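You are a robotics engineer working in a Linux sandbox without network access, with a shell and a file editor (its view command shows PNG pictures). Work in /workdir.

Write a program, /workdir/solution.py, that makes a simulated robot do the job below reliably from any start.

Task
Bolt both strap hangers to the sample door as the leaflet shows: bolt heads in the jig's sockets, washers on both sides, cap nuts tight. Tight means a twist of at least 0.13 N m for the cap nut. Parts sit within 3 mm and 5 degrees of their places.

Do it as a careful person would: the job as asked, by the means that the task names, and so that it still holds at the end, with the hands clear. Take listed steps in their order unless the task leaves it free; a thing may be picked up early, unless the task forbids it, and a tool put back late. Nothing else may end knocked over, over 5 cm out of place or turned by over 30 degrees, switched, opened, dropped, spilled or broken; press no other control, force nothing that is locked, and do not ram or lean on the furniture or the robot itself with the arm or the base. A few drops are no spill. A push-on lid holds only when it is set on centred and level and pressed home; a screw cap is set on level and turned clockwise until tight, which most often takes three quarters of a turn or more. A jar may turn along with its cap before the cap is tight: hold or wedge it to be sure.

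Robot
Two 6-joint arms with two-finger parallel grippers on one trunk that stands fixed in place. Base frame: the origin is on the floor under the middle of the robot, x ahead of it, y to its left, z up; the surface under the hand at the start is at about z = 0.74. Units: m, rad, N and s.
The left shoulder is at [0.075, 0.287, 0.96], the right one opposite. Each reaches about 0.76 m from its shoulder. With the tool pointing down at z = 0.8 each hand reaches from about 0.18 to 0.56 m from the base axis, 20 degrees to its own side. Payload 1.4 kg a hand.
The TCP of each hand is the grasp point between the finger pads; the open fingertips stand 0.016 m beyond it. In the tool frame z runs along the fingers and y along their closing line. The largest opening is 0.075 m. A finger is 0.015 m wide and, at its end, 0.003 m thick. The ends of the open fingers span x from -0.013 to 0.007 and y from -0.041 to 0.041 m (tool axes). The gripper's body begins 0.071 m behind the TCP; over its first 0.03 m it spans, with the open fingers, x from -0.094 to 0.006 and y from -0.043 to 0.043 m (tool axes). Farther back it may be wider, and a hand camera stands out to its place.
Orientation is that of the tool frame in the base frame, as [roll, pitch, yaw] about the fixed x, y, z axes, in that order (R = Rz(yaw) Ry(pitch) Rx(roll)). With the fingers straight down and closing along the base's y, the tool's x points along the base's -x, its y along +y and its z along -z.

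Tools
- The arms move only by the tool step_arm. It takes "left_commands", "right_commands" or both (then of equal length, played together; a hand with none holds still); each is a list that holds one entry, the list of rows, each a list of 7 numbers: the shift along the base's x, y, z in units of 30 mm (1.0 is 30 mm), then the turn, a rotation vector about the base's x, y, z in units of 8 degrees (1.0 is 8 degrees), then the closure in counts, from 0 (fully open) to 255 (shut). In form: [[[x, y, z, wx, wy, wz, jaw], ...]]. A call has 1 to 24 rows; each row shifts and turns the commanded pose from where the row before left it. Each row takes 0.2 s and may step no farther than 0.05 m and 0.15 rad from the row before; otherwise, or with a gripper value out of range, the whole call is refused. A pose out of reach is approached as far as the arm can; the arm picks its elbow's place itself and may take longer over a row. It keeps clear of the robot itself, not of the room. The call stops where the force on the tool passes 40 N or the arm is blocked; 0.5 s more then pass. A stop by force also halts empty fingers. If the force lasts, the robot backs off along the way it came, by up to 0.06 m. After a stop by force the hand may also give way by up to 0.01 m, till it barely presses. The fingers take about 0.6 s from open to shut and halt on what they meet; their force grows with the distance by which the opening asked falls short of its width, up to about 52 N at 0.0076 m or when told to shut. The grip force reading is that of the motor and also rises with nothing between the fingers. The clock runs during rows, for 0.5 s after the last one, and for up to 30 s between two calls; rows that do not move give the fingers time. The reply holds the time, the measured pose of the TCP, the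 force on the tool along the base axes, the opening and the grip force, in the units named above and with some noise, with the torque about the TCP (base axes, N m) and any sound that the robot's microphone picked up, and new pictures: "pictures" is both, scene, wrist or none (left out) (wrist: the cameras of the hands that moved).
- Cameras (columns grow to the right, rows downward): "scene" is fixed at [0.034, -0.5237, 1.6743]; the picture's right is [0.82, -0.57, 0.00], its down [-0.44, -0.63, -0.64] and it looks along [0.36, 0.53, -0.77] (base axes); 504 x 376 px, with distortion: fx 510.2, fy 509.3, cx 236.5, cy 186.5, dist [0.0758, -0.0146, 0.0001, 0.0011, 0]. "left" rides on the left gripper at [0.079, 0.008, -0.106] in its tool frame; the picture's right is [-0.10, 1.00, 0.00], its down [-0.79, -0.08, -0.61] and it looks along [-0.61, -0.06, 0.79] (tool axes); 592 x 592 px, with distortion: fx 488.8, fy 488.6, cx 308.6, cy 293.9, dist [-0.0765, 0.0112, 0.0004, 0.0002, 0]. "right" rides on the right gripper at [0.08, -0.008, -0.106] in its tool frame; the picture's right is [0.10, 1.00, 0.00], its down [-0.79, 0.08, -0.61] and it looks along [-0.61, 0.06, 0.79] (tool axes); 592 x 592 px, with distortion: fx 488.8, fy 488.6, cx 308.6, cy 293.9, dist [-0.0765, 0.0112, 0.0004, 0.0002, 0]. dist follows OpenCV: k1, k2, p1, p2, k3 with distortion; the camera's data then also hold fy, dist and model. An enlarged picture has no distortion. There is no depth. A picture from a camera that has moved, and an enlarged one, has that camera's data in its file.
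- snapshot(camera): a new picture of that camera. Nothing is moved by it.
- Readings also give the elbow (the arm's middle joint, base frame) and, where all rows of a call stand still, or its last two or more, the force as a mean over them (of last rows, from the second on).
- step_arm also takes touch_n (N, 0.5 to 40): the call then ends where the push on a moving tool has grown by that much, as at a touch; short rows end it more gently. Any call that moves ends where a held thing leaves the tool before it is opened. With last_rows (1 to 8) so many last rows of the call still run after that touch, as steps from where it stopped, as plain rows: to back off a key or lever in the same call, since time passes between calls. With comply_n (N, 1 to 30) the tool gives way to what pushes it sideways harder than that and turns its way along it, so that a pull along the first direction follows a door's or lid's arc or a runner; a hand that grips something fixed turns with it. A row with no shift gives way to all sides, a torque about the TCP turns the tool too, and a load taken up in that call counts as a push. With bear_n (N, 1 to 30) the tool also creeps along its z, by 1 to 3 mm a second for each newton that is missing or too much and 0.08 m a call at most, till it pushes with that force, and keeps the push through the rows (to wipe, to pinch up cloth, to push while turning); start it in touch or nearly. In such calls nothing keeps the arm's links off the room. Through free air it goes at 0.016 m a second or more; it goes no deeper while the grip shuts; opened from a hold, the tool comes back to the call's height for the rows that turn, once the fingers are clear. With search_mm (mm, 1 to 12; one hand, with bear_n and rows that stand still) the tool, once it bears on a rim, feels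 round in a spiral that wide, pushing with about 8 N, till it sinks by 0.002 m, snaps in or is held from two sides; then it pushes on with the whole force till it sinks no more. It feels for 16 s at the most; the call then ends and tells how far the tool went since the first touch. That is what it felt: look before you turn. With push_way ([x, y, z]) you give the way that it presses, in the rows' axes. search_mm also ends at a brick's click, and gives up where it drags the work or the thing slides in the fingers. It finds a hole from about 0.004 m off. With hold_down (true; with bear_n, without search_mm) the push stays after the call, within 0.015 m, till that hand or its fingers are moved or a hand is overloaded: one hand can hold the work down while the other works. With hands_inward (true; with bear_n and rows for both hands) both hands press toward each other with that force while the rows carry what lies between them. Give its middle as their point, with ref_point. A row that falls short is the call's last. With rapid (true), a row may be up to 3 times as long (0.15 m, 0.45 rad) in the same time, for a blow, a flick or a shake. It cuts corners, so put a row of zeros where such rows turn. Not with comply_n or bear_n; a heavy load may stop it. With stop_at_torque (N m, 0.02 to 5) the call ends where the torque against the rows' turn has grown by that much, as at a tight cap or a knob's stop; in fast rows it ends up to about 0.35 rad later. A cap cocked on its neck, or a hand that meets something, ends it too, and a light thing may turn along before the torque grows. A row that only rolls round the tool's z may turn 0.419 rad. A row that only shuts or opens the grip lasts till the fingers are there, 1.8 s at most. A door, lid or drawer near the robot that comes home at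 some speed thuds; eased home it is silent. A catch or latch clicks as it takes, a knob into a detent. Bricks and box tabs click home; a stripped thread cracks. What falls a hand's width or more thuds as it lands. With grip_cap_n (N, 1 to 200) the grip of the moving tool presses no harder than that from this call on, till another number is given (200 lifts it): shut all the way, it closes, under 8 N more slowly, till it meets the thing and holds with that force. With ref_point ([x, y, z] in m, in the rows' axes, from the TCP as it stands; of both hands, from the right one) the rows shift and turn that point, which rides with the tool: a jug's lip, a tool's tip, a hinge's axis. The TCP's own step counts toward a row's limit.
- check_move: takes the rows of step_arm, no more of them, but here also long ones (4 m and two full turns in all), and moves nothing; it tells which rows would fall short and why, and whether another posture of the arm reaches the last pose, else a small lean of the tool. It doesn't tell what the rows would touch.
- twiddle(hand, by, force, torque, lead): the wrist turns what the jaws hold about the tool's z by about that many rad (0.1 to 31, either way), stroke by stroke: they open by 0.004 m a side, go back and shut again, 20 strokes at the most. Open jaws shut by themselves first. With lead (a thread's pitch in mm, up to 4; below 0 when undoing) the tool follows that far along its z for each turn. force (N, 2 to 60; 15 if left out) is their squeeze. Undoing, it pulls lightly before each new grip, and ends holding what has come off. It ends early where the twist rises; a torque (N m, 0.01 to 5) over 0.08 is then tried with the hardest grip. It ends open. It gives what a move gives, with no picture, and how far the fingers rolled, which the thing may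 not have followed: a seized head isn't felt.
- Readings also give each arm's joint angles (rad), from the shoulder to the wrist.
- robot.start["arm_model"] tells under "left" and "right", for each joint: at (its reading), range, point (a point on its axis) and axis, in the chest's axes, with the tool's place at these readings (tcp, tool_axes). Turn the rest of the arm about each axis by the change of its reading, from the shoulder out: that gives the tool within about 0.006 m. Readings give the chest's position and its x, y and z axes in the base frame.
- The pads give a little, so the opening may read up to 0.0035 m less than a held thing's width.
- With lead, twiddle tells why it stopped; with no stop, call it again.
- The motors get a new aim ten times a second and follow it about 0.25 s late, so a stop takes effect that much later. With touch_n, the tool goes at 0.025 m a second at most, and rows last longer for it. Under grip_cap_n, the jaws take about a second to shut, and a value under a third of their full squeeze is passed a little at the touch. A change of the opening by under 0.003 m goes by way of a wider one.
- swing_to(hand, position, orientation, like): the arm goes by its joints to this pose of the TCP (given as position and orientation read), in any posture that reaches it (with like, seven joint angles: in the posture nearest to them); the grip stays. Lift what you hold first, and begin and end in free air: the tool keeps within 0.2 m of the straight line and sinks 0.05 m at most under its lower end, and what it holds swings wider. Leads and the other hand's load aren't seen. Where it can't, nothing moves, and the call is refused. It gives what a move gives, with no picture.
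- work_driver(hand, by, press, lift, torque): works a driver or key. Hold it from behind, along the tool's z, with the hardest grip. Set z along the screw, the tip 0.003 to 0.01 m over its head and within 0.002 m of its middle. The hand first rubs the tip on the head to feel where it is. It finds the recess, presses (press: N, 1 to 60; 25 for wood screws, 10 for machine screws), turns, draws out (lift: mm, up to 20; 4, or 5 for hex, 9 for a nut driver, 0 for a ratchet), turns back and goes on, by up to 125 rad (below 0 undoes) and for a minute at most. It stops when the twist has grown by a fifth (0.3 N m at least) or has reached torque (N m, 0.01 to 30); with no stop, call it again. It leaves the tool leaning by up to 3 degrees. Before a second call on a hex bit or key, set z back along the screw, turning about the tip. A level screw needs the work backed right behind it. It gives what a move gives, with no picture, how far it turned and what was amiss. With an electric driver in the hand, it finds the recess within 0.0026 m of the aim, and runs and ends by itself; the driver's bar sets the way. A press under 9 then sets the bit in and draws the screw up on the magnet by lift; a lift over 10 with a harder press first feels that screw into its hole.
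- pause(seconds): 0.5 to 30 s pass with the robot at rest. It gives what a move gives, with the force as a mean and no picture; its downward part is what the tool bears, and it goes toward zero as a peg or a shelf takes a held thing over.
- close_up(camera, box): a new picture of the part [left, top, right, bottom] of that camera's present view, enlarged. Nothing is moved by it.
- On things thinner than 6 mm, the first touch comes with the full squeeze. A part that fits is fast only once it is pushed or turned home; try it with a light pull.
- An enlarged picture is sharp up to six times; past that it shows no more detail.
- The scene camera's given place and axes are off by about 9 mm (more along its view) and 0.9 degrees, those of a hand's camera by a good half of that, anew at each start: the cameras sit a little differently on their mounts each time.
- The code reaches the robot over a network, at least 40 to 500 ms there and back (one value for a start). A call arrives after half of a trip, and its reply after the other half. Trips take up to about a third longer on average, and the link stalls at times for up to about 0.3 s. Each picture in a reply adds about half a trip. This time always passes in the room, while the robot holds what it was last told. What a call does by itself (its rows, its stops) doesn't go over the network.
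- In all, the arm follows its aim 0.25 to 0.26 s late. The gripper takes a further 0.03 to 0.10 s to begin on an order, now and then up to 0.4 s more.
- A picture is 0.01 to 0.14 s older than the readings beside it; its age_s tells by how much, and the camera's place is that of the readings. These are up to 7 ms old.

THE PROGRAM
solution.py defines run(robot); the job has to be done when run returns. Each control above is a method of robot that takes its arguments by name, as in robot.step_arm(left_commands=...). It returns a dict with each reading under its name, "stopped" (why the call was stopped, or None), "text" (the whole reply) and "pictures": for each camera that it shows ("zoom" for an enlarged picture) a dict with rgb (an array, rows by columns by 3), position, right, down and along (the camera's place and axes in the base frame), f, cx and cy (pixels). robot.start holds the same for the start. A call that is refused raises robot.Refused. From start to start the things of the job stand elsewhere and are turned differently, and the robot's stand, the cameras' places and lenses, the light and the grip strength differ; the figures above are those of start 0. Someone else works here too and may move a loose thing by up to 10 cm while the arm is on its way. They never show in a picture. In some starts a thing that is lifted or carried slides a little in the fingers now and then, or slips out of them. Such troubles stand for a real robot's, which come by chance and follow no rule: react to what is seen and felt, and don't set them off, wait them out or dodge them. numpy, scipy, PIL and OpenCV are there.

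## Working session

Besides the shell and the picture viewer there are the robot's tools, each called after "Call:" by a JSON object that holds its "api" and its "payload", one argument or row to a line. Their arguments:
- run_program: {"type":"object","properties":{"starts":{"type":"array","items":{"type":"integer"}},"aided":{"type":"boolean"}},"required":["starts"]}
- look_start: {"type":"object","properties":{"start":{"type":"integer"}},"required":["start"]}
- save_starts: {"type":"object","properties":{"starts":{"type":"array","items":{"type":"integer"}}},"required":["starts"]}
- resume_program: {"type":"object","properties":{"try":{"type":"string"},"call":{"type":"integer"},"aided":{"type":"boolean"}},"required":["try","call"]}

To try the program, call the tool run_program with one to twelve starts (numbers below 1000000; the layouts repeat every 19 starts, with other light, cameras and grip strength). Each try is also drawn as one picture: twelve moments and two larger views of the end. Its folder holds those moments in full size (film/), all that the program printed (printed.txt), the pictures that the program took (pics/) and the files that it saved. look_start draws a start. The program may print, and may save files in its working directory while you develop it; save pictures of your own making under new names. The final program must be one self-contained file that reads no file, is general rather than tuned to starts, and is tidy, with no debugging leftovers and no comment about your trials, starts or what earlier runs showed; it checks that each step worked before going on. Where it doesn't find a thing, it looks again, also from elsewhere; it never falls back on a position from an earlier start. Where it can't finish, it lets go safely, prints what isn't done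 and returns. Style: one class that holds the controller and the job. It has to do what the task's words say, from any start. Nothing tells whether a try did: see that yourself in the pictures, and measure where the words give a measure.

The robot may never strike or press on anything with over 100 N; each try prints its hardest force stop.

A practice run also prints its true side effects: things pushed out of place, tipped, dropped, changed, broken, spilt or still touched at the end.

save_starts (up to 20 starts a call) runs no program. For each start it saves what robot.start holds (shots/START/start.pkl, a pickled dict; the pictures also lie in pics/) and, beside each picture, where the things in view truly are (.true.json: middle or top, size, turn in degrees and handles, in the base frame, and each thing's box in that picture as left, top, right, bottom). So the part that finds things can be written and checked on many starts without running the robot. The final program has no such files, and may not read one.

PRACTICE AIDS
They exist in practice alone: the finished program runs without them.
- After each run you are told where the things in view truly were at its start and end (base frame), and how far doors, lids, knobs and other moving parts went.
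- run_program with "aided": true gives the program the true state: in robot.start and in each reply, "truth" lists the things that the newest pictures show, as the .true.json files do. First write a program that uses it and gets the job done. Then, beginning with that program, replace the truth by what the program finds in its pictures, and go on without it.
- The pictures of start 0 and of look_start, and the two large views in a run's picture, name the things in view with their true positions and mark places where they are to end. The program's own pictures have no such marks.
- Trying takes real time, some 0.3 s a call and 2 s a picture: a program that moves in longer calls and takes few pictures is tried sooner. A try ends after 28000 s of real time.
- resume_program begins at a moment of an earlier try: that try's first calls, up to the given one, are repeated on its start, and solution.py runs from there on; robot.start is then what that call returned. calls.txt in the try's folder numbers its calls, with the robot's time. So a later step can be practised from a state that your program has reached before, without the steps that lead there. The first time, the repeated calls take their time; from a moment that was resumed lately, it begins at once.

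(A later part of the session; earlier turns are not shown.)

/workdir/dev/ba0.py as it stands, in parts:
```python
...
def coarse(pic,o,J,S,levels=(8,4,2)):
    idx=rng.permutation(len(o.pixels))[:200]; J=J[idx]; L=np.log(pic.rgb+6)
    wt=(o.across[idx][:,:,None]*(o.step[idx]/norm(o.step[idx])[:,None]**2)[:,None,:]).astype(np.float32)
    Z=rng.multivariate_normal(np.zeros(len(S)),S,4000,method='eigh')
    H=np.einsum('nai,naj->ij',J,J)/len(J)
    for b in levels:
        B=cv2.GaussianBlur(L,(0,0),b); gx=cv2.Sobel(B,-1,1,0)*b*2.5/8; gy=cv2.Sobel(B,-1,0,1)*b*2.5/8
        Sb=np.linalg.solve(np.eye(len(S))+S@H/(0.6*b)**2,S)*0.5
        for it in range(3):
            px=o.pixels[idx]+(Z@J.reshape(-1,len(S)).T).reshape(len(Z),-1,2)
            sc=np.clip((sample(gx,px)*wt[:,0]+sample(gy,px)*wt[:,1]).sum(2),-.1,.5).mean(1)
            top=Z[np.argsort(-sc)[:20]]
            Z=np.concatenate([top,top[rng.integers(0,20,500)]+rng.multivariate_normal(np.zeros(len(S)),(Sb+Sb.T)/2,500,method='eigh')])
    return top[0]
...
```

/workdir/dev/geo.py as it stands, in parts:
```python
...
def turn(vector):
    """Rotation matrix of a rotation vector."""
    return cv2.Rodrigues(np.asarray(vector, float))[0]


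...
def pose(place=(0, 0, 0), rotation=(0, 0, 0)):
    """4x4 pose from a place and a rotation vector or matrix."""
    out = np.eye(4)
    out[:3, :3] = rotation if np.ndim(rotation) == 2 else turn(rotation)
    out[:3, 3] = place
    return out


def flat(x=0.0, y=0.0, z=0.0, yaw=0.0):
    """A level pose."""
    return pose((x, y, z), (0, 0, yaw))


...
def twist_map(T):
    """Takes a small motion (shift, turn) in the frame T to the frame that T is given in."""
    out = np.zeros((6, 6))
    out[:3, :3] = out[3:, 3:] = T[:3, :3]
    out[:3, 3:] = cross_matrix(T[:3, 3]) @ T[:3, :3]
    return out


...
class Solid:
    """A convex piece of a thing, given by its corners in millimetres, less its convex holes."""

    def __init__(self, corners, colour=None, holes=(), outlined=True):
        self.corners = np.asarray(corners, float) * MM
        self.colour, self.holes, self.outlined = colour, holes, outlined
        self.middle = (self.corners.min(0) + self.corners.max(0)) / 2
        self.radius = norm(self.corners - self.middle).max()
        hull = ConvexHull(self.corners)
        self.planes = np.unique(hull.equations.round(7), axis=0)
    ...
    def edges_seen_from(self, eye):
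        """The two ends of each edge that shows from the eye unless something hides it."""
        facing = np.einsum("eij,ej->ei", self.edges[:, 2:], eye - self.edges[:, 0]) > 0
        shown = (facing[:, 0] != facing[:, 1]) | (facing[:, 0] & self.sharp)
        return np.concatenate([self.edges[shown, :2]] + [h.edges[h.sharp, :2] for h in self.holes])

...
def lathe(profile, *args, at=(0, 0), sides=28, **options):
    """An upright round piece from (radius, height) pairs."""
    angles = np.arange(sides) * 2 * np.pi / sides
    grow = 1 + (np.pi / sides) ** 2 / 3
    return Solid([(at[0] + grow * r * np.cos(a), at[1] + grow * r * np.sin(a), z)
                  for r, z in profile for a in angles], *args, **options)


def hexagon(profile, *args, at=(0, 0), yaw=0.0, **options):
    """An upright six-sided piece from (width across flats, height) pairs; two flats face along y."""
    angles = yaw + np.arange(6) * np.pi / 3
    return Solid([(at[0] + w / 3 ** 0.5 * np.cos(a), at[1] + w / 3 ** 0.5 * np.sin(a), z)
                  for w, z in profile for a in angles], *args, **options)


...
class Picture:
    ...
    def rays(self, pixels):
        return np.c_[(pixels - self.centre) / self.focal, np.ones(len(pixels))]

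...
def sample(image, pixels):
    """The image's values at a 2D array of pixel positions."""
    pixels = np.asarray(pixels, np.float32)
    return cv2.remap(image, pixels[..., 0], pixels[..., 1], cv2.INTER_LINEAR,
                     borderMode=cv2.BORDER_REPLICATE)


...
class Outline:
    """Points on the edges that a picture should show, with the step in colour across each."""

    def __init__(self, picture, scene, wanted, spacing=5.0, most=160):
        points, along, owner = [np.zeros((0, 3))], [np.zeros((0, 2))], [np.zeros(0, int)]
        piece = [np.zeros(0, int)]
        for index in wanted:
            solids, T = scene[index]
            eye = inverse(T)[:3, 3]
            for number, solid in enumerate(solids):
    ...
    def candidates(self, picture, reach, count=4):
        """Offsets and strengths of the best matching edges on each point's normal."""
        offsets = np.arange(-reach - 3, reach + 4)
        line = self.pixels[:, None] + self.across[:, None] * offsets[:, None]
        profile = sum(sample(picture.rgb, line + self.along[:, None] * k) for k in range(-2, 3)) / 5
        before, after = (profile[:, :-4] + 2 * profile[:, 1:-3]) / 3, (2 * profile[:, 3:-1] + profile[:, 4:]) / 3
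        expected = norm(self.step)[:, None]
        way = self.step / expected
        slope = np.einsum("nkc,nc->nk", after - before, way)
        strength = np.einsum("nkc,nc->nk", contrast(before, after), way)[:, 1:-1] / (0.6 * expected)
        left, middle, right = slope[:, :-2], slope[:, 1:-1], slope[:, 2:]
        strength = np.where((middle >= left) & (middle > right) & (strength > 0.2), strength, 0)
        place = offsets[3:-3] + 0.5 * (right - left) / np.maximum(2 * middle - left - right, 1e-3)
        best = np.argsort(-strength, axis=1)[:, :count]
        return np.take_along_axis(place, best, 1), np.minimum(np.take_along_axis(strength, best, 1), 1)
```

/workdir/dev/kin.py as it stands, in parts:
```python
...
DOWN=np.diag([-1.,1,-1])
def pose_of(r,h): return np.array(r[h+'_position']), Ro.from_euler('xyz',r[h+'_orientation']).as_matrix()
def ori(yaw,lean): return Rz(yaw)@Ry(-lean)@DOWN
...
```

View /workdir/tmp/a.png

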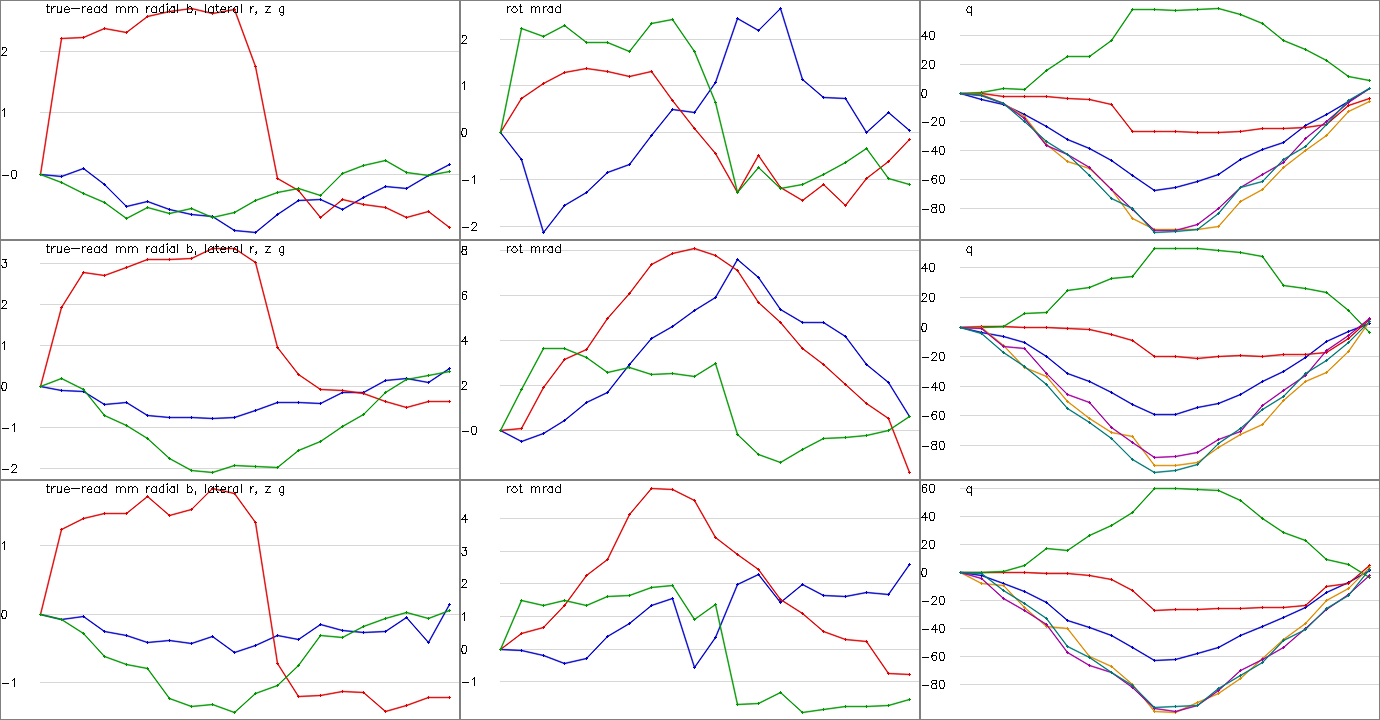

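```bash
cd /workdir
export OMP_NUM_THREADS=1 OPENBLAS_NUM_THREADS=1; python3 - <<'EOF'
import sys,glob; sys.path.insert(0,'dev')
from kin import *
L=[l for f in glob.glob('runs/007_*/log.pkl') for l in pickle.load(open(f,'rb'))]
for i in range(6):
    X=np.array([(l['qs'][h][0]-l['q0'][h])[i]*1000 for l in L if l['tag']=='pulse' for h in l['qs']])
    Y=np.array([(l['q1'][h]-l['q0'][h])[i]*1000 for l in L if l['tag']=='pulse' for h in l['qs']])
    for s in (-1,1):
        x,y=s*X[s*X>0],s*Y[s*X>0]; o=np.argsort(x)
        print(i+1,s,' '.join('%.0f:%.1f(%.1f)'%(x[c].mean(),y[c].mean(),y[c].std()) for c in np.array_split(o,5)))
EOF
mkdir -p src && cat > src/a_geo.py <<'EOF'
"""Bolts two strap hangers to the sample door in the order of the leaflet.

The arms are soft and their readings are off, so the program keeps one running estimate of the
arms' errors and of where each thing is, and corrects it by matching the things' edges in every
picture. Parts are lined up by short pulses of the wrist and lowered by the shoulder alone.
"""
from types import SimpleNamespace as Record

import cv2
import numpy as np
from scipy.spatial import ConvexHull
from scipy.spatial.transform import Rotation

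MM = 0.001
MRAD = 0.001
DEG = np.pi / 180
UP = np.array([0.0, 0.0, 1.0])


# ---------------------------------------------------------------- poses

def turn(vector):
    """Rotation matrix of a rotation vector."""
    return cv2.Rodrigues(np.array(vector, float))[0]


def turn_vector(matrix):
    return Rotation.from_matrix(matrix[:3, :3]).as_rotvec()


def pose(place=(0, 0, 0), rotation=(0, 0, 0)):
    """4x4 pose from a place and a rotation vector or matrix."""
    out = np.eye(4)
    out[:3, :3] = rotation if np.ndim(rotation) == 2 else turn(rotation)
    out[:3, 3] = place
    return out


def flat(x=0.0, y=0.0, z=0.0, yaw=0.0):
    """A level pose."""
    return pose((x, y, z), (0, 0, yaw))


def inverse(T):
    return pose(-T[:3, :3].T @ T[:3, 3], T[:3, :3].T)


def apply(T, points):
    return np.asarray(points, float) @ T[:3, :3].T + T[:3, 3]


def shifted(T, by):
    return pose(T[:3, 3] + by, T[:3, :3])


def raised(T, by):
    return shifted(T, by * UP)


def difference(goal, T):
    """The shift and the turn, in the outer frame's axes, that bring T to the goal."""
    return np.r_[goal[:3, 3] - T[:3, 3], turn_vector(goal[:3, :3] @ T[:3, :3].T)]


def advanced(T, by):
    return pose(T[:3, 3] + by[:3], turn(by[3:]) @ T[:3, :3])


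def yaw_of(T):
    return np.arctan2(T[1, 0] - T[0, 1], T[0, 0] + T[1, 1])


def tilt_of(T):
    return np.arccos(np.clip(T[2, 2], -1, 1))


def wrap(angle, period=2 * np.pi):
    return (angle + period / 2) % period - period / 2


def norm(vectors):
    return np.linalg.norm(vectors, axis=-1)


def twist_map(T):
    """Takes a small motion (shift, turn) in the frame T to the frame that T is given in."""
    x, y, z = T[:3, 3]
    out = np.zeros((6, 6))
    out[:3, :3] = out[3:, 3:] = T[:3, :3]
    out[:3, 3:] = np.array([[0, -z, y], [z, 0, -x], [-y, x, 0]]) @ T[:3, :3]
    return out


def spread(across, up, tilt, yaw):
    """Six sizes for a pose, from millimetres and degrees."""
    return np.array([across * MM, across * MM, up * MM, tilt * DEG, tilt * DEG, yaw * DEG])


# ---------------------------------------------------------------- shapes

def solid(corners, colour=None, holes=(), outlined=True):
    """A convex piece of a thing, given by its corners in millimetres, less its convex holes."""
    corners = np.asarray(corners, float) * MM
    hull = ConvexHull(corners)
    edges = []
    for i, others in enumerate(hull.neighbors):
        for k, j in enumerate(others):
            first, second = hull.equations[i, :3], hull.equations[j, :3]
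            if j > i and first @ second < 0.9999:
                a, b = corners[np.delete(hull.simplices[i], k)]
                cuts = np.linspace(a, b, int(norm(b - a) / (8 * MM)) * outlined + 2)
                edges += [(p, q, first, second) for p, q in zip(cuts, cuts[1:])]
    edges = np.array(edges)
    middle = (corners.min(0) + corners.max(0)) / 2
    return Record(corners=corners, colour=colour, holes=holes, outlined=outlined, middle=middle,
                  radius=norm(corners - middle).max(), edges=edges,
                  planes=np.unique(hull.equations.round(7), axis=0),
                  sharp=(edges[:, 2] * edges[:, 3]).sum(1) < 0.75)


def box(xs, ys, zs, *args, **options):
    return solid([(x, y, z) for x in xs for y in ys for z in zs], *args, **options)


def lathe(profile, *args, at=(0, 0), sides=28, **options):
    """An upright round piece from (radius, height) pairs."""
    angles = np.arange(sides) * 2 * np.pi / sides
    grow = 1 + (np.pi / sides) ** 2 / 3
    return solid([(at[0] + grow * r * np.cos(a), at[1] + grow * r * np.sin(a), z)
                  for r, z in profile for a in angles], *args, **options)


def hexagon(profile, *args, at=(0, 0), **options):
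    """An upright six-sided piece from (width across flats, height) pairs; two flats face along y."""
    return solid([(at[0] + w / 3 ** 0.5 * np.cos(a), at[1] + w / 3 ** 0.5 * np.sin(a), z)
                  for w, z in profile for a in np.arange(6) * np.pi / 3], *args, **options)


def visible_edges(piece, eye):
    """The two ends of each edge that shows from the eye unless something hides it."""
    facing = np.einsum("eij,ej->ei", piece.edges[:, 2:], eye - piece.edges[:, 0]) > 0
    shown = (facing[:, 0] != facing[:, 1]) | (facing[:, 0] & piece.sharp)
    return np.concatenate([piece.edges[shown, :2]] + [h.edges[h.sharp, :2] for h in piece.holes])


def span(piece, eye, rays, grown=0.0):
    """Where each ray enters and leaves a convex piece, and through which planes."""
    slope = rays @ piece.planes[:, :3].T + 1e-12
    reach = (grown - piece.planes[:, :3] @ eye - piece.planes[:, 3]) / slope
    enter, leave = np.where(slope < 0, reach, -np.inf), np.where(slope > 0, reach, np.inf)
    return enter.max(1), leave.min(1), enter.argmax(1), leave.argmin(1)


def hit(piece, eye, rays):
    """Depth and surface normal where each ray meets a piece."""
    depth, leave, plane, _ = span(piece, eye, rays)
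    normal = piece.planes[plane, :3]
    for hole in piece.holes:
        begin, end, _, wall = span(hole, eye, rays, 1e-5)
        inside = (begin <= depth) & (depth < end)
        depth = np.where(inside, end, depth)
        normal[inside] = -hole.planes[wall[inside], :3]
    return np.where((depth < leave) & (depth > 0), depth, np.inf), normal


def cast(scene, rays):
    """Depth, expected colour and body along each ray; a body has solids and a pose in the camera."""
    depth, owner = np.full(len(rays), np.inf), np.full(len(rays), -1)
    colour = np.full((len(rays), 3), 100.0)
    units = rays / norm(rays)[:, None]
    for index, body in enumerate(scene):
        eye = inverse(body.pose)[:3, 3]
        for piece in body.solids:
            middle = apply(body.pose, piece.middle)
            miss = middle @ middle - np.maximum(units @ middle, 0) ** 2
            near = np.flatnonzero(miss < piece.radius ** 2)
            if len(near):
                reach, normal = hit(piece, eye, rays[near] @ body.pose[:3, :3])
                front = reach < depth[near]
                near, light = near[front], 0.42 + 0.58 * np.maximum(normal[front] @ body.up, 0)
                depth[near], owner[near] = reach[front], index
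                colour[near] = np.outer(light, piece.colour)
    return depth, colour, owner


# ---------------------------------------------------------------- pictures

def read_picture(data):
    """A picture without distortion, with its pinhole model and the camera's pose as read."""
    focal = np.array([data["f"], data.get("fy", data["f"])], float)
    centre = np.array([data["cx"], data["cy"]], float) - 0.5
    rgb = np.ascontiguousarray(data["rgb"]).astype(np.float32)
    if data.get("dist") is not None:
        K = np.diag([*focal, 1.0])
        K[:2, 2] = centre
        maps = cv2.initUndistortRectifyMap(K, np.asarray(data["dist"], float), None, K,
                                           rgb.shape[1::-1], cv2.CV_32FC1)
        rgb = np.maximum(cv2.remap(rgb, *maps, cv2.INTER_CUBIC, borderMode=cv2.BORDER_REPLICATE), 0)
    u, _, v = np.linalg.svd(np.array([data["right"], data["down"], data["along"]], float).T)
    return Record(rgb=rgb, focal=focal, centre=centre, size=np.array(rgb.shape[1::-1]),
                  read=pose(data["position"], u @ v))


def project(picture, points):
    points = np.asarray(points, float)
    return points[..., :2] / np.maximum(points[..., 2:], 1e-3) * picture.focal + picture.centre


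def rays_through(picture, pixels):
    return np.c_[(pixels - picture.centre) / picture.focal, np.ones(len(pixels))]


def in_frame(picture, pixels, margin=4):
    return ((pixels > margin) & (pixels < picture.size - 1 - margin)).all(-1)


def sample(image, pixels):
    """The image's values at a 2D array of pixel positions."""
    return cv2.remap(image, np.asarray(pixels, np.float32), None, cv2.INTER_LINEAR,
                     borderMode=cv2.BORDER_REPLICATE)


def contrast(first, second):
    return 2 * (second - first) / (first + second + 12)


def subset(record, chosen):
    return Record(**{name: value[chosen] for name, value in vars(record).items()})


def edge_points(picture, piece, T, spacing=5.0, most=200):
    """Evenly spaced points on a piece's edges, in the camera's frame, and the edges' directions."""
    ends = apply(T, visible_edges(piece, inverse(T)[:3, 3]))
    pixels = project(picture, ends)
    shown = (ends[..., 2] > 0.03).all(1) & in_frame(picture, pixels).any(1)
    ends, run = ends[shown], pixels[shown, 1] - pixels[shown, 0]
    length = norm(run) + 1e-9
    total = np.cumsum(length)
    step = max(spacing, length.sum() / most)
    marks = np.arange(step / 2, length.sum() - 1e-6, step)
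    edge = np.searchsorted(total, marks)
    rest = ((total[edge] - marks) / length[edge])[:, None]
    return ends[edge, 0] * rest + ends[edge, 1] * (1 - rest), run[edge] / length[edge, None]


def outline(picture, scene):
    """Points on the edges that a picture should show, with the step in colour across each."""
    points, along, owner = [np.zeros((0, 3))], [np.zeros((0, 2))], [np.zeros(0, int)]
    for index, body in enumerate(scene):
        for piece in body.solids:
            if body.outlined and piece.outlined:
                found, way = edge_points(picture, piece, body.pose)
                points.append(found)
                along.append(way)
                owner.append(np.full(len(found), index))
    points, along, owner = map(np.concatenate, (points, along, owner))
    pixels, across = project(picture, points), along[:, ::-1] * (-1, 1)
    scale = picture.focal[0] * MM / points[:, 2]
    aside = across * np.maximum(1.8, 0.3 * scale)[:, None]
    depth, colour, met = cast(scene, rays_through(picture, np.r_[pixels, pixels - aside, pixels + aside]))
    depth, colour, met = depth.reshape(3, -1), colour.reshape(3, -1, 3), met.reshape(3, -1)
    step = contrast(colour[1], colour[2])
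    by_robot = np.array([body.thing is None for body in scene] + [False])[met[1:]].any(0)
    murky = by_robot & (colour[1:].max((0, 2)) < 65)
    x, y = (points[:, :2] / points[:, 2:]).T
    near, zero = 1 / points[:, 2], np.zeros(len(points))
    motion = np.stack([np.stack([near, zero, -x * near, -x * y, 1 + x * x, -y], 1) * picture.focal[0],
                       np.stack([zero, near, -y * near, -1 - y * y, x * y, x], 1) * picture.focal[1]], 1)
    marks = Record(pixels=pixels, along=along, across=across, owner=owner, step=step, scale=scale,
                   motion=motion)
    return subset(marks, (depth[0] > points[:, 2] - 0.4 * MM) & (norm(step) > 0.45) & ~murky
                  & in_frame(picture, pixels))


def edge_candidates(picture, marks, reach, count=4):
    """Offsets and strengths of the best matching edges on each mark's normal."""
    offsets = np.arange(-reach - 3, reach + 4)
    line = marks.pixels[:, None] + marks.across[:, None] * offsets[:, None]
    profile = sum(sample(picture.rgb, line + marks.along[:, None] * k) for k in range(-2, 3)) / 5
    before = (profile[:, :-4] + 2 * profile[:, 1:-3]) / 3
    after = (2 * profile[:, 3:-1] + profile[:, 4:]) / 3
    expected = norm(marks.step)[:, None]
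    way = marks.step / expected
    slope = np.einsum("nkc,nc->nk", after - before, way)
    strength = np.einsum("nkc,nc->nk", contrast(before, after), way)[:, 1:-1] / (0.6 * expected)
    left, middle, right = slope[:, :-2], slope[:, 1:-1], slope[:, 2:]
    strength = np.where((middle >= left) & (middle > right) & (strength > 0.2), strength, 0)
    place = offsets[3:-3] + 0.5 * (right - left) / np.maximum(2 * middle - left - right, 1e-3)
    best = np.argsort(-strength, axis=1)[:, :count]
    return np.take_along_axis(place, best, 1), np.minimum(np.take_along_axis(strength, best, 1), 1)


def rough_match(picture, marks, covariance):
    """The motion, among those that the covariance allows, that lays the marks best on edges."""
    random = np.random.default_rng(0)
    marks = subset(marks, random.permutation(len(marks.pixels))[:140])
    effect = np.einsum("nai,naj->ij", marks.motion, marks.motion) / len(marks.pixels)
    modes = np.sqrt(np.abs(np.linalg.eigvals(covariance @ effect)))
    if modes.max() < 2.5:
        return np.zeros(6)
    expected = marks.step / norm(marks.step)[:, None] ** 2
    weights = [(marks.across[:, k, None] * expected).astype(np.float32) for k in (0, 1)]
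    levels = [np.log(picture.rgb + 6)]
    while len(levels) < 3 and modes.max() > 2 ** (len(levels) + 1):
        levels.append(cv2.pyrDown(levels[-1]))

    def draw(matrix, count):
        return random.multivariate_normal(np.zeros(6), (matrix + matrix.T) / 2, count,
                                          method="eigh", check_valid="ignore")

    tries = draw(1.5 * covariance, int(min(4000, 60 * np.prod(1 + modes / 2 ** len(levels)))))
    for level in reversed(range(len(levels))):
        smooth = cv2.GaussianBlur(levels[level], (0, 0), 2)
        slopes = [cv2.Sobel(smooth, -1, 1 - k, k, scale=5 / 8) for k in (0, 1)]
        local = np.linalg.solve(np.eye(6) + covariance @ effect / (1.2 * 2 ** level) ** 2, covariance) / 2
        for _ in range(3):
            moves = (tries @ marks.motion.reshape(-1, 6).T).reshape(len(tries), -1, 2)
            pixels = ((marks.pixels + moves) / 2 ** level).astype(np.float32)
            answer = sum(np.einsum("knc,nc->kn", sample(s, pixels), w) for s, w in zip(slopes, weights))
            best = tries[np.argsort(-np.clip(answer, -0.1, 0.5).mean(1))[:16]]
            tries = np.r_[best, best[random.integers(0, 16, 250)] + draw(local, 250)]
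    return best[0]


def relief(rgb, valid, width):
    """Brightness and warmth of colour, each less its local mean."""
    logs = np.log(rgb + 6)
    mask = valid.astype(np.float32)[..., None]
    features = np.dstack([logs.mean(2), 1.5 * (logs[..., 0] - logs[..., 2])]).astype(np.float32) * mask
    weight = cv2.GaussianBlur(mask, (0, 0), width)[..., None] + 1e-6
    return (features - cv2.GaussianBlur(features, (0, 0), width) / weight) * mask


def likeness(image, valid, pattern):
    """How well the pattern fits when it is centred on each pixel of the image."""
    def slide(values, kernel):
        return cv2.filter2D(values.astype(np.float32), -1, kernel, borderType=cv2.BORDER_CONSTANT)

    energy = (pattern ** 2).sum(2)
    area = cv2.dilate((energy > 0.01).astype(np.float32), np.ones((5, 5)))
    product = sum(slide(image[..., k], pattern[..., k]) for k in (0, 1))
    shown = np.maximum(slide(valid, energy), 0.6 * energy.sum())
    return product / np.sqrt(shown * (np.abs(slide((image ** 2).sum(2), area)) + 0.1 * energy.sum()))


EOF
cat > src/b_model.py <<'EOF'
# ---------------------------------------------------------------- the things, in millimetres

BLACK, BRASS, GREY = (26, 24, 26), (135, 98, 20), (112, 112, 116)
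WOOD, DARK_WOOD, BENCH = (180, 146, 105), (58, 47, 42), (135, 115, 90)
GRIPPER = (45, 40, 36)
TABLE_Z = 0.74
SOCKETS = [(30, -100), (-30, -100), (30, 100), (-30, 100)]
COLUMNS = (72, 24, -24, -72)
PEGS = [(x, y) for x in (25, -30) for y in COLUMNS]
HANDLE_POSTS = [(-68, 0), (68, 0)]
AXLE = (110.3, 0)
DOME = [(8.1, 11.6)] + [(8.1 * np.cos(a), 12.3 + 8.1 * np.sin(a)) for a in np.arange(0, 90, 16) * DEG]

SHAPES = {
    "table": [box((-2000, 2000), (-2000, 2000), (-50, 0), BENCH, outlined=False)],
    "jig": [box((-144.8, 134.8), (-134.8, 134.8), (0, 10.9), GREY),
            box((-134.9, -115.3), (-119.9, 119.9), (12, 16), WOOD),
            *[box((92.5, 127.9), (y - 17.8, y + 17.8), (12, 22), WOOD) for y in (-100, 100)],
            *[lathe([(12.4, 12), (12.4, 22.9)], BRASS, at=at,
                    holes=[hexagon([(15.1, 21.85), (17.2, 22.9)], at=at),
                           hexagon([(15.1, 17.9), (15.1, 21.85)], at=at)]) for at in SOCKETS]],
    "board": [box((-110, 110), (-95, 95), (0, 12), WOOD,
                  holes=[lathe([(9, 8), (9, 12)], at=(85, y)) for y in COLUMNS]),
              *[lathe([(8, 12), (8, 21)], WOOD, at=at, sides=12, outlined=False) for at in PEGS],
              *[lathe([(3.5, 21), (3.5, 24)], WOOD, at=at, sides=12, outlined=False) for at in PEGS]],
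    "batten": [box((-11.9, 11.9), (-68.9, 68.9), (0, 22), WOOD)],
    "bolt": [hexagon([(14.3, 0.3), (14.3, 5.7)], BLACK),
             lathe([(4.45, 5.7), (4.45, 42.7), (0.3, 44)], BLACK)],
    "washer": [lathe([(12.44, 0), (12.44, 2.5)], BLACK, holes=[lathe([(5.26, 0), (5.26, 2.5)])])],
    "nut": [hexagon([(17.3, 0), (17.3, 11.6)], BLACK), lathe(DOME, BLACK, sides=20)],
    "door": [box((-100, 100), (-130, 130), (0, 27.5), DARK_WOOD,
                 holes=[box((-50, 50), (-70, 70), (17.5, 27.5)),
                        *[lathe([(5.66, 0), (5.66, 27.5)], at=(x + 45, y)) for x, y in SOCKETS]]),
             box((-79.5, 79.5), (-6.1, 6.1), (47.8, 59.5), (40, 40, 40)),
             *[lathe([(5.8, 27.5), (5.8, 47.8)], BLACK, at=at) for at in HANDLE_POSTS]],
    "hanger": [box((-50, 126), (-16.1, 16.1), (0, 4.35), BLACK,
                   holes=[lathe([(5.55, 0), (5.55, 4.35)], at=(x, 0)) for x in (-30, 30)]),
               lathe([(27.9, -22), (27.9, -18.5)], BLACK, at=AXLE, sides=40),
               lathe([(21, -18.5), (21, -8.5)], BLACK, at=AXLE, outlined=False),
               lathe([(27.9, -8.5), (27.9, -5.5)], BLACK, at=AXLE, sides=40),
               hexagon([(13.4, 4.35), (13.4, 10.6)], BLACK, at=AXLE)],
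}


# ---------------------------------------------------------------- the arms

def finger(side):
    """A finger in the tool's frame with its pad at y = 0, from (z, farthest x, thickness) cuts."""
    cuts = [(16, -5.5, 2.7), (-12, -26.4, 7.7), (-35, -48, 21), (-58, -94, 32)]
    return [solid([(x, y, z) for z, far, thick in pair for x in (7, far) for y in (0, side * thick)],
                  GRIPPER, outlined=pair[0] == cuts[0]) for pair in zip(cuts, cuts[1:])]


FINGERS = {side: finger(side) for side in (-1, 1)}
HAND = [box((-94, 9), (-70, 70), (-100, -56), GRIPPER), box((-90, -10), (-36, 36), (-200, -100), GRIPPER)]
FINGERTIP = np.array([7, 0, 16]) * MM
TOOL_DOWN = np.diag([-1.0, 1.0, -1.0])

AXES = np.eye(3)[[2, 1, 1, 1, 0, 2]]
LINKS = np.array([(20, 0, 0), (0, 0, 264), (-60, 0, 245), (0, 0, 74), (0, 0, 0), (44, 0, 166.3)]) * MM
LINK_WEIGHTS = np.array([0, 13.7, 9.8, 4.4, 3.4, 6.4])
LINK_CENTRES = np.array([(0, 0, 0), (0, 0, 130), (-50, 0, 120), (0, 0, 60), (0, 0, 10), (10, 0, 70)]) * MM
LOWEST = np.array([-2.4, -1.45, 0.40, -1.50, -1.50, -2.02])
HIGHEST = np.array([2.4, 2.0, 2.95, 1.50, 1.50, 2.02])
STIFFNESS = np.array([80.0, 80.0, 80.0, 10.0, 10.0, 10.0])

# How far a joint's aim has to lead it before it moves: alone, and for each N m that it carries.
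LEAD = np.array([7, 8, 8, 12, 11, 10]) * MRAD
LEAD_PER_LOAD = np.array([0, 1.6, 1.6, 0, 0, 0]) * MRAD
DROOP_PER_LOAD = np.array([0, 0.35, 0.8, 0, 0, 0]) * MRAD
# A pulse of one row moves a joint by PULSE_GAIN times what it has beyond its lead and PULSE_START.
PULSE_START = np.array([8, 12, 9, 4, 5, 5]) * MRAD
PULSE_GAIN = np.array([0.3, 0.4, 0.6, 0.45, 0.33, 0.33])
BACKLASH = np.array([2.3, 0, 0, 0, 1.1, 1.0]) * MRAD

# The errors of an arm's readings that are estimated, with their first values and spreads.
OFFSET, PLAY, SAG, BASE, WRIST, DRIFT, MOUNT = (slice(6 * k, 6 * k + 6) for k in range(7))
USUAL_SAG = np.array([0, 1, 0.5, 9, 12, 0]) * MRAD
ERROR_SPREADS = np.r_[np.array([12, 12, 15, 45, 45, 45]) * MRAD,
                      np.array([1.6, 0.4, 0.4, 0.7, 1.2, 1.2]) * MRAD,
                      np.array([0.01, 0.6, 1, 4, 8, 3]) * MRAD,
                      spread(5, 4, 0.6, 0.2), spread(1.5, 1.5, 0.2, 0.1), spread(0.3, 0.3, 0.12, 0.12),
                      spread(4.5, 5.5, 0.45, 0.45)]


def chain(base, joints):
    """The tool's pose and each joint's frame."""
    frames, T = [], base
    for axis, angle, link in zip(AXES, joints, LINKS):
        T = T @ pose(rotation=axis * angle)
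        frames.append(T)
        T = shifted(T, T[:3, :3] @ link)
    return T, np.array(frames)


def jacobian(frames, point):
    """Shift of a point that rides on the tool, and the tool's turn, for a turn of each joint."""
    axes = np.einsum("jab,jb->ja", frames[:, :3, :3], AXES)
    return np.c_[np.cross(axes, point - frames[:, :3, 3]), axes].T


def gravity_torques(frames):
    """What the arm's own weight puts on each joint."""
    centres = np.einsum("jab,jb->ja", frames[:, :3, :3], LINK_CENTRES) + frames[:, :3, 3]
    weights = np.cumsum(LINK_WEIGHTS[::-1])[::-1]
    middles = np.cumsum((centres * LINK_WEIGHTS[:, None])[::-1], 0)[::-1] / weights[:, None]
    return -jacobian(frames, middles)[2] * weights


def grip_pose(point, yaw, lean):
    """The tool, leaning out along yaw, with the lowest corner of its pads just short of a point."""
    rotation = turn((0, 0, yaw)) @ turn((0, -lean, 0)) @ TOOL_DOWN
    corner = np.asarray(point) - 2 * MM * np.array([np.cos(yaw), np.sin(yaw), 0])
    return pose(corner - rotation @ FINGERTIP, rotation)


EOF
```

```text
1 -1 10:0.3(1.3) 14:0.3(1.2) 18:1.4(1.9) 22:1.7(1.2) 26:3.6(2.2)
1 1 10:0.0(1.5) 14:0.8(1.2) 18:1.8(1.8) 22:3.0(2.3) 26:4.6(2.4)
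2 -1 33:-0.0(0.6) 38:0.8(1.5) 43:1.2(1.4) 46:2.2(2.1) 50:5.2(3.9)
2 1 26:0.0(0.6) 31:0.7(1.7) 35:0.5(1.0) 38:1.7(2.6) 41:3.2(4.1)
3 -1 18:0.2(3.5) 22:0.2(3.2) 27:3.1(4.8) 30:2.2(5.8) 34:4.7(6.8)
3 1 18:3.4(5.0) 22:4.4(5.1) 27:7.1(5.8) 29:10.5(5.5) 34:9.3(7.9)
4 -1 18:1.1(2.8) 23:2.6(2.8) 26:4.9(2.9) 29:5.5(3.6) 32:9.0(3.8)
4 1 16:0.4(1.5) 20:2.9(5.3) 24:3.7(3.3) 27:5.6(2.5) 31:6.1(3.2)
5 -1 14:0.1(0.5) 20:1.9(1.9) 25:2.8(1.7) 28:3.8(1.6) 31:4.8(1.0)
5 1 14:0.5(1.0) 18:2.0(1.9) 22:2.4(1.2) 25:3.7(1.8) 29:5.4(2.5)
6 -1 13:0.2(0.9) 16:0.6(2.2) 20:1.9(1.3) 25:3.6(2.0) 29:5.0(1.7)
6 1 14:0.2(1.2) 18:1.0(1.1) 21:3.9(1.8) 26:4.4(2.9) 30:5.8(2.1)
```

```bash
cd /workdir && ls -la . src dev runs | head -120
```

```text
.:
total 48
drwxr-xr-x  9 agent agent 4096 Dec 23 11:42 .
drwxr-xr-x 22 root  root  4096 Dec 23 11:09 ..
drwxr-xr-x  2 agent agent 4096 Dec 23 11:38 dev
drwxr-xr-x  2 agent agent 4096 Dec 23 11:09 pics
drwxr-xr-x 12 agent agent 4096 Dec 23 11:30 runs
drwxr-xr-x 40 agent agent 4096 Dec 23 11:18 shots
-rw-r--r--  1 agent agent 5414 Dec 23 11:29 solution.py
drwxr-xr-x  2 agent agent 4096 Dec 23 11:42 src
drwxr-xr-x  3 agent agent 4096 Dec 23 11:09 start0
drwxr-xr-x  2 agent agent 4096 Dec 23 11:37 tmp

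dev:
total 92
drwxr-xr-x 2 agent agent  4096 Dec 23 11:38 .
drwxr-xr-x 9 agent agent  4096 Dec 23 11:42 ..
-rw-r--r-- 1 agent agent  4286 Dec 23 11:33 ba0.py
-rw-r--r-- 1 agent agent   881 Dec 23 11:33 ba1.py
-rw-r--r-- 1 agent agent  5586 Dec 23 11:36 ba2.py
-rw-r--r-- 1 agent agent  1159 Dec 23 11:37 ba3.py
-rw-r--r-- 1 agent agent  2297 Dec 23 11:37 ba4.py
-rw-r--r-- 1 agent agent 11506 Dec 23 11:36 geo.py
-rw-r--r-- 1 agent agent  1647 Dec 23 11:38 hyst.py
-rw-r--r-- 1 agent agent  1728 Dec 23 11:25 kin.py
-rw-r--r-- 1 agent agent  2103 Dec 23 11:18 layout.py
-rw-r--r-- 1 agent agent  1247 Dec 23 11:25 plot.py
-rw-r--r-- 1 agent agent  2794 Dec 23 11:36 pshapes.py
-rw-r--r-- 1 agent agent  2586 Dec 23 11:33 shapes.py
-rw-r--r-- 1 agent agent   559 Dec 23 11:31 sheet.py
-rw-r--r-- 1 agent agent  1778 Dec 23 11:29 simple.py
-rw-r--r-- 1 agent agent   894 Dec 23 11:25 sysid.py
-rw-r--r-- 1 agent agent  1033 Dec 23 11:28 sysid2.py
-rw-r--r-- 1 agent agent   892 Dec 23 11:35 zc.py

runs:
total 48
drwxr-xr-x 12 agent agent 4096 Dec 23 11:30 .
drwxr-xr-x  9 agent agent 4096 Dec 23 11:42 ..
drwxr-xr-x  3 agent agent 4096 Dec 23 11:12 002_start1
drwxr-xr-x  4 agent agent 4096 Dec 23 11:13 003_start7
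drwxr-xr-x  4 agent agent 4096 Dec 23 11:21 005_start35
drwxr-xr-x  4 agent agent 4096 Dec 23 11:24 006_start1
drwxr-xr-x  4 agent agent 4096 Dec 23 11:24 006_start2
drwxr-xr-x  4 agent agent 4096 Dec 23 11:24 006_start3
drwxr-xr-x  4 agent agent 4096 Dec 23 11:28 007_start4
drwxr-xr-x  4 agent agent 4096 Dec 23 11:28 007_start5
drwxr-xr-x  4 agent agent 4096 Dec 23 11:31 008_start12
drwxr-xr-x  4 agent agent 4096 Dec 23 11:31 008_start7

src:
total 32
drwxr-xr-x 2 agent agent  4096 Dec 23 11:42 .
drwxr-xr-x 9 agent agent  4096 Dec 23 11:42 ..
-rw-r--r-- 1 agent agent 15115 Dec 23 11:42 a_geo.py
-rw-r--r-- 1 agent agent  6257 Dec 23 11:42 b_model.py
```

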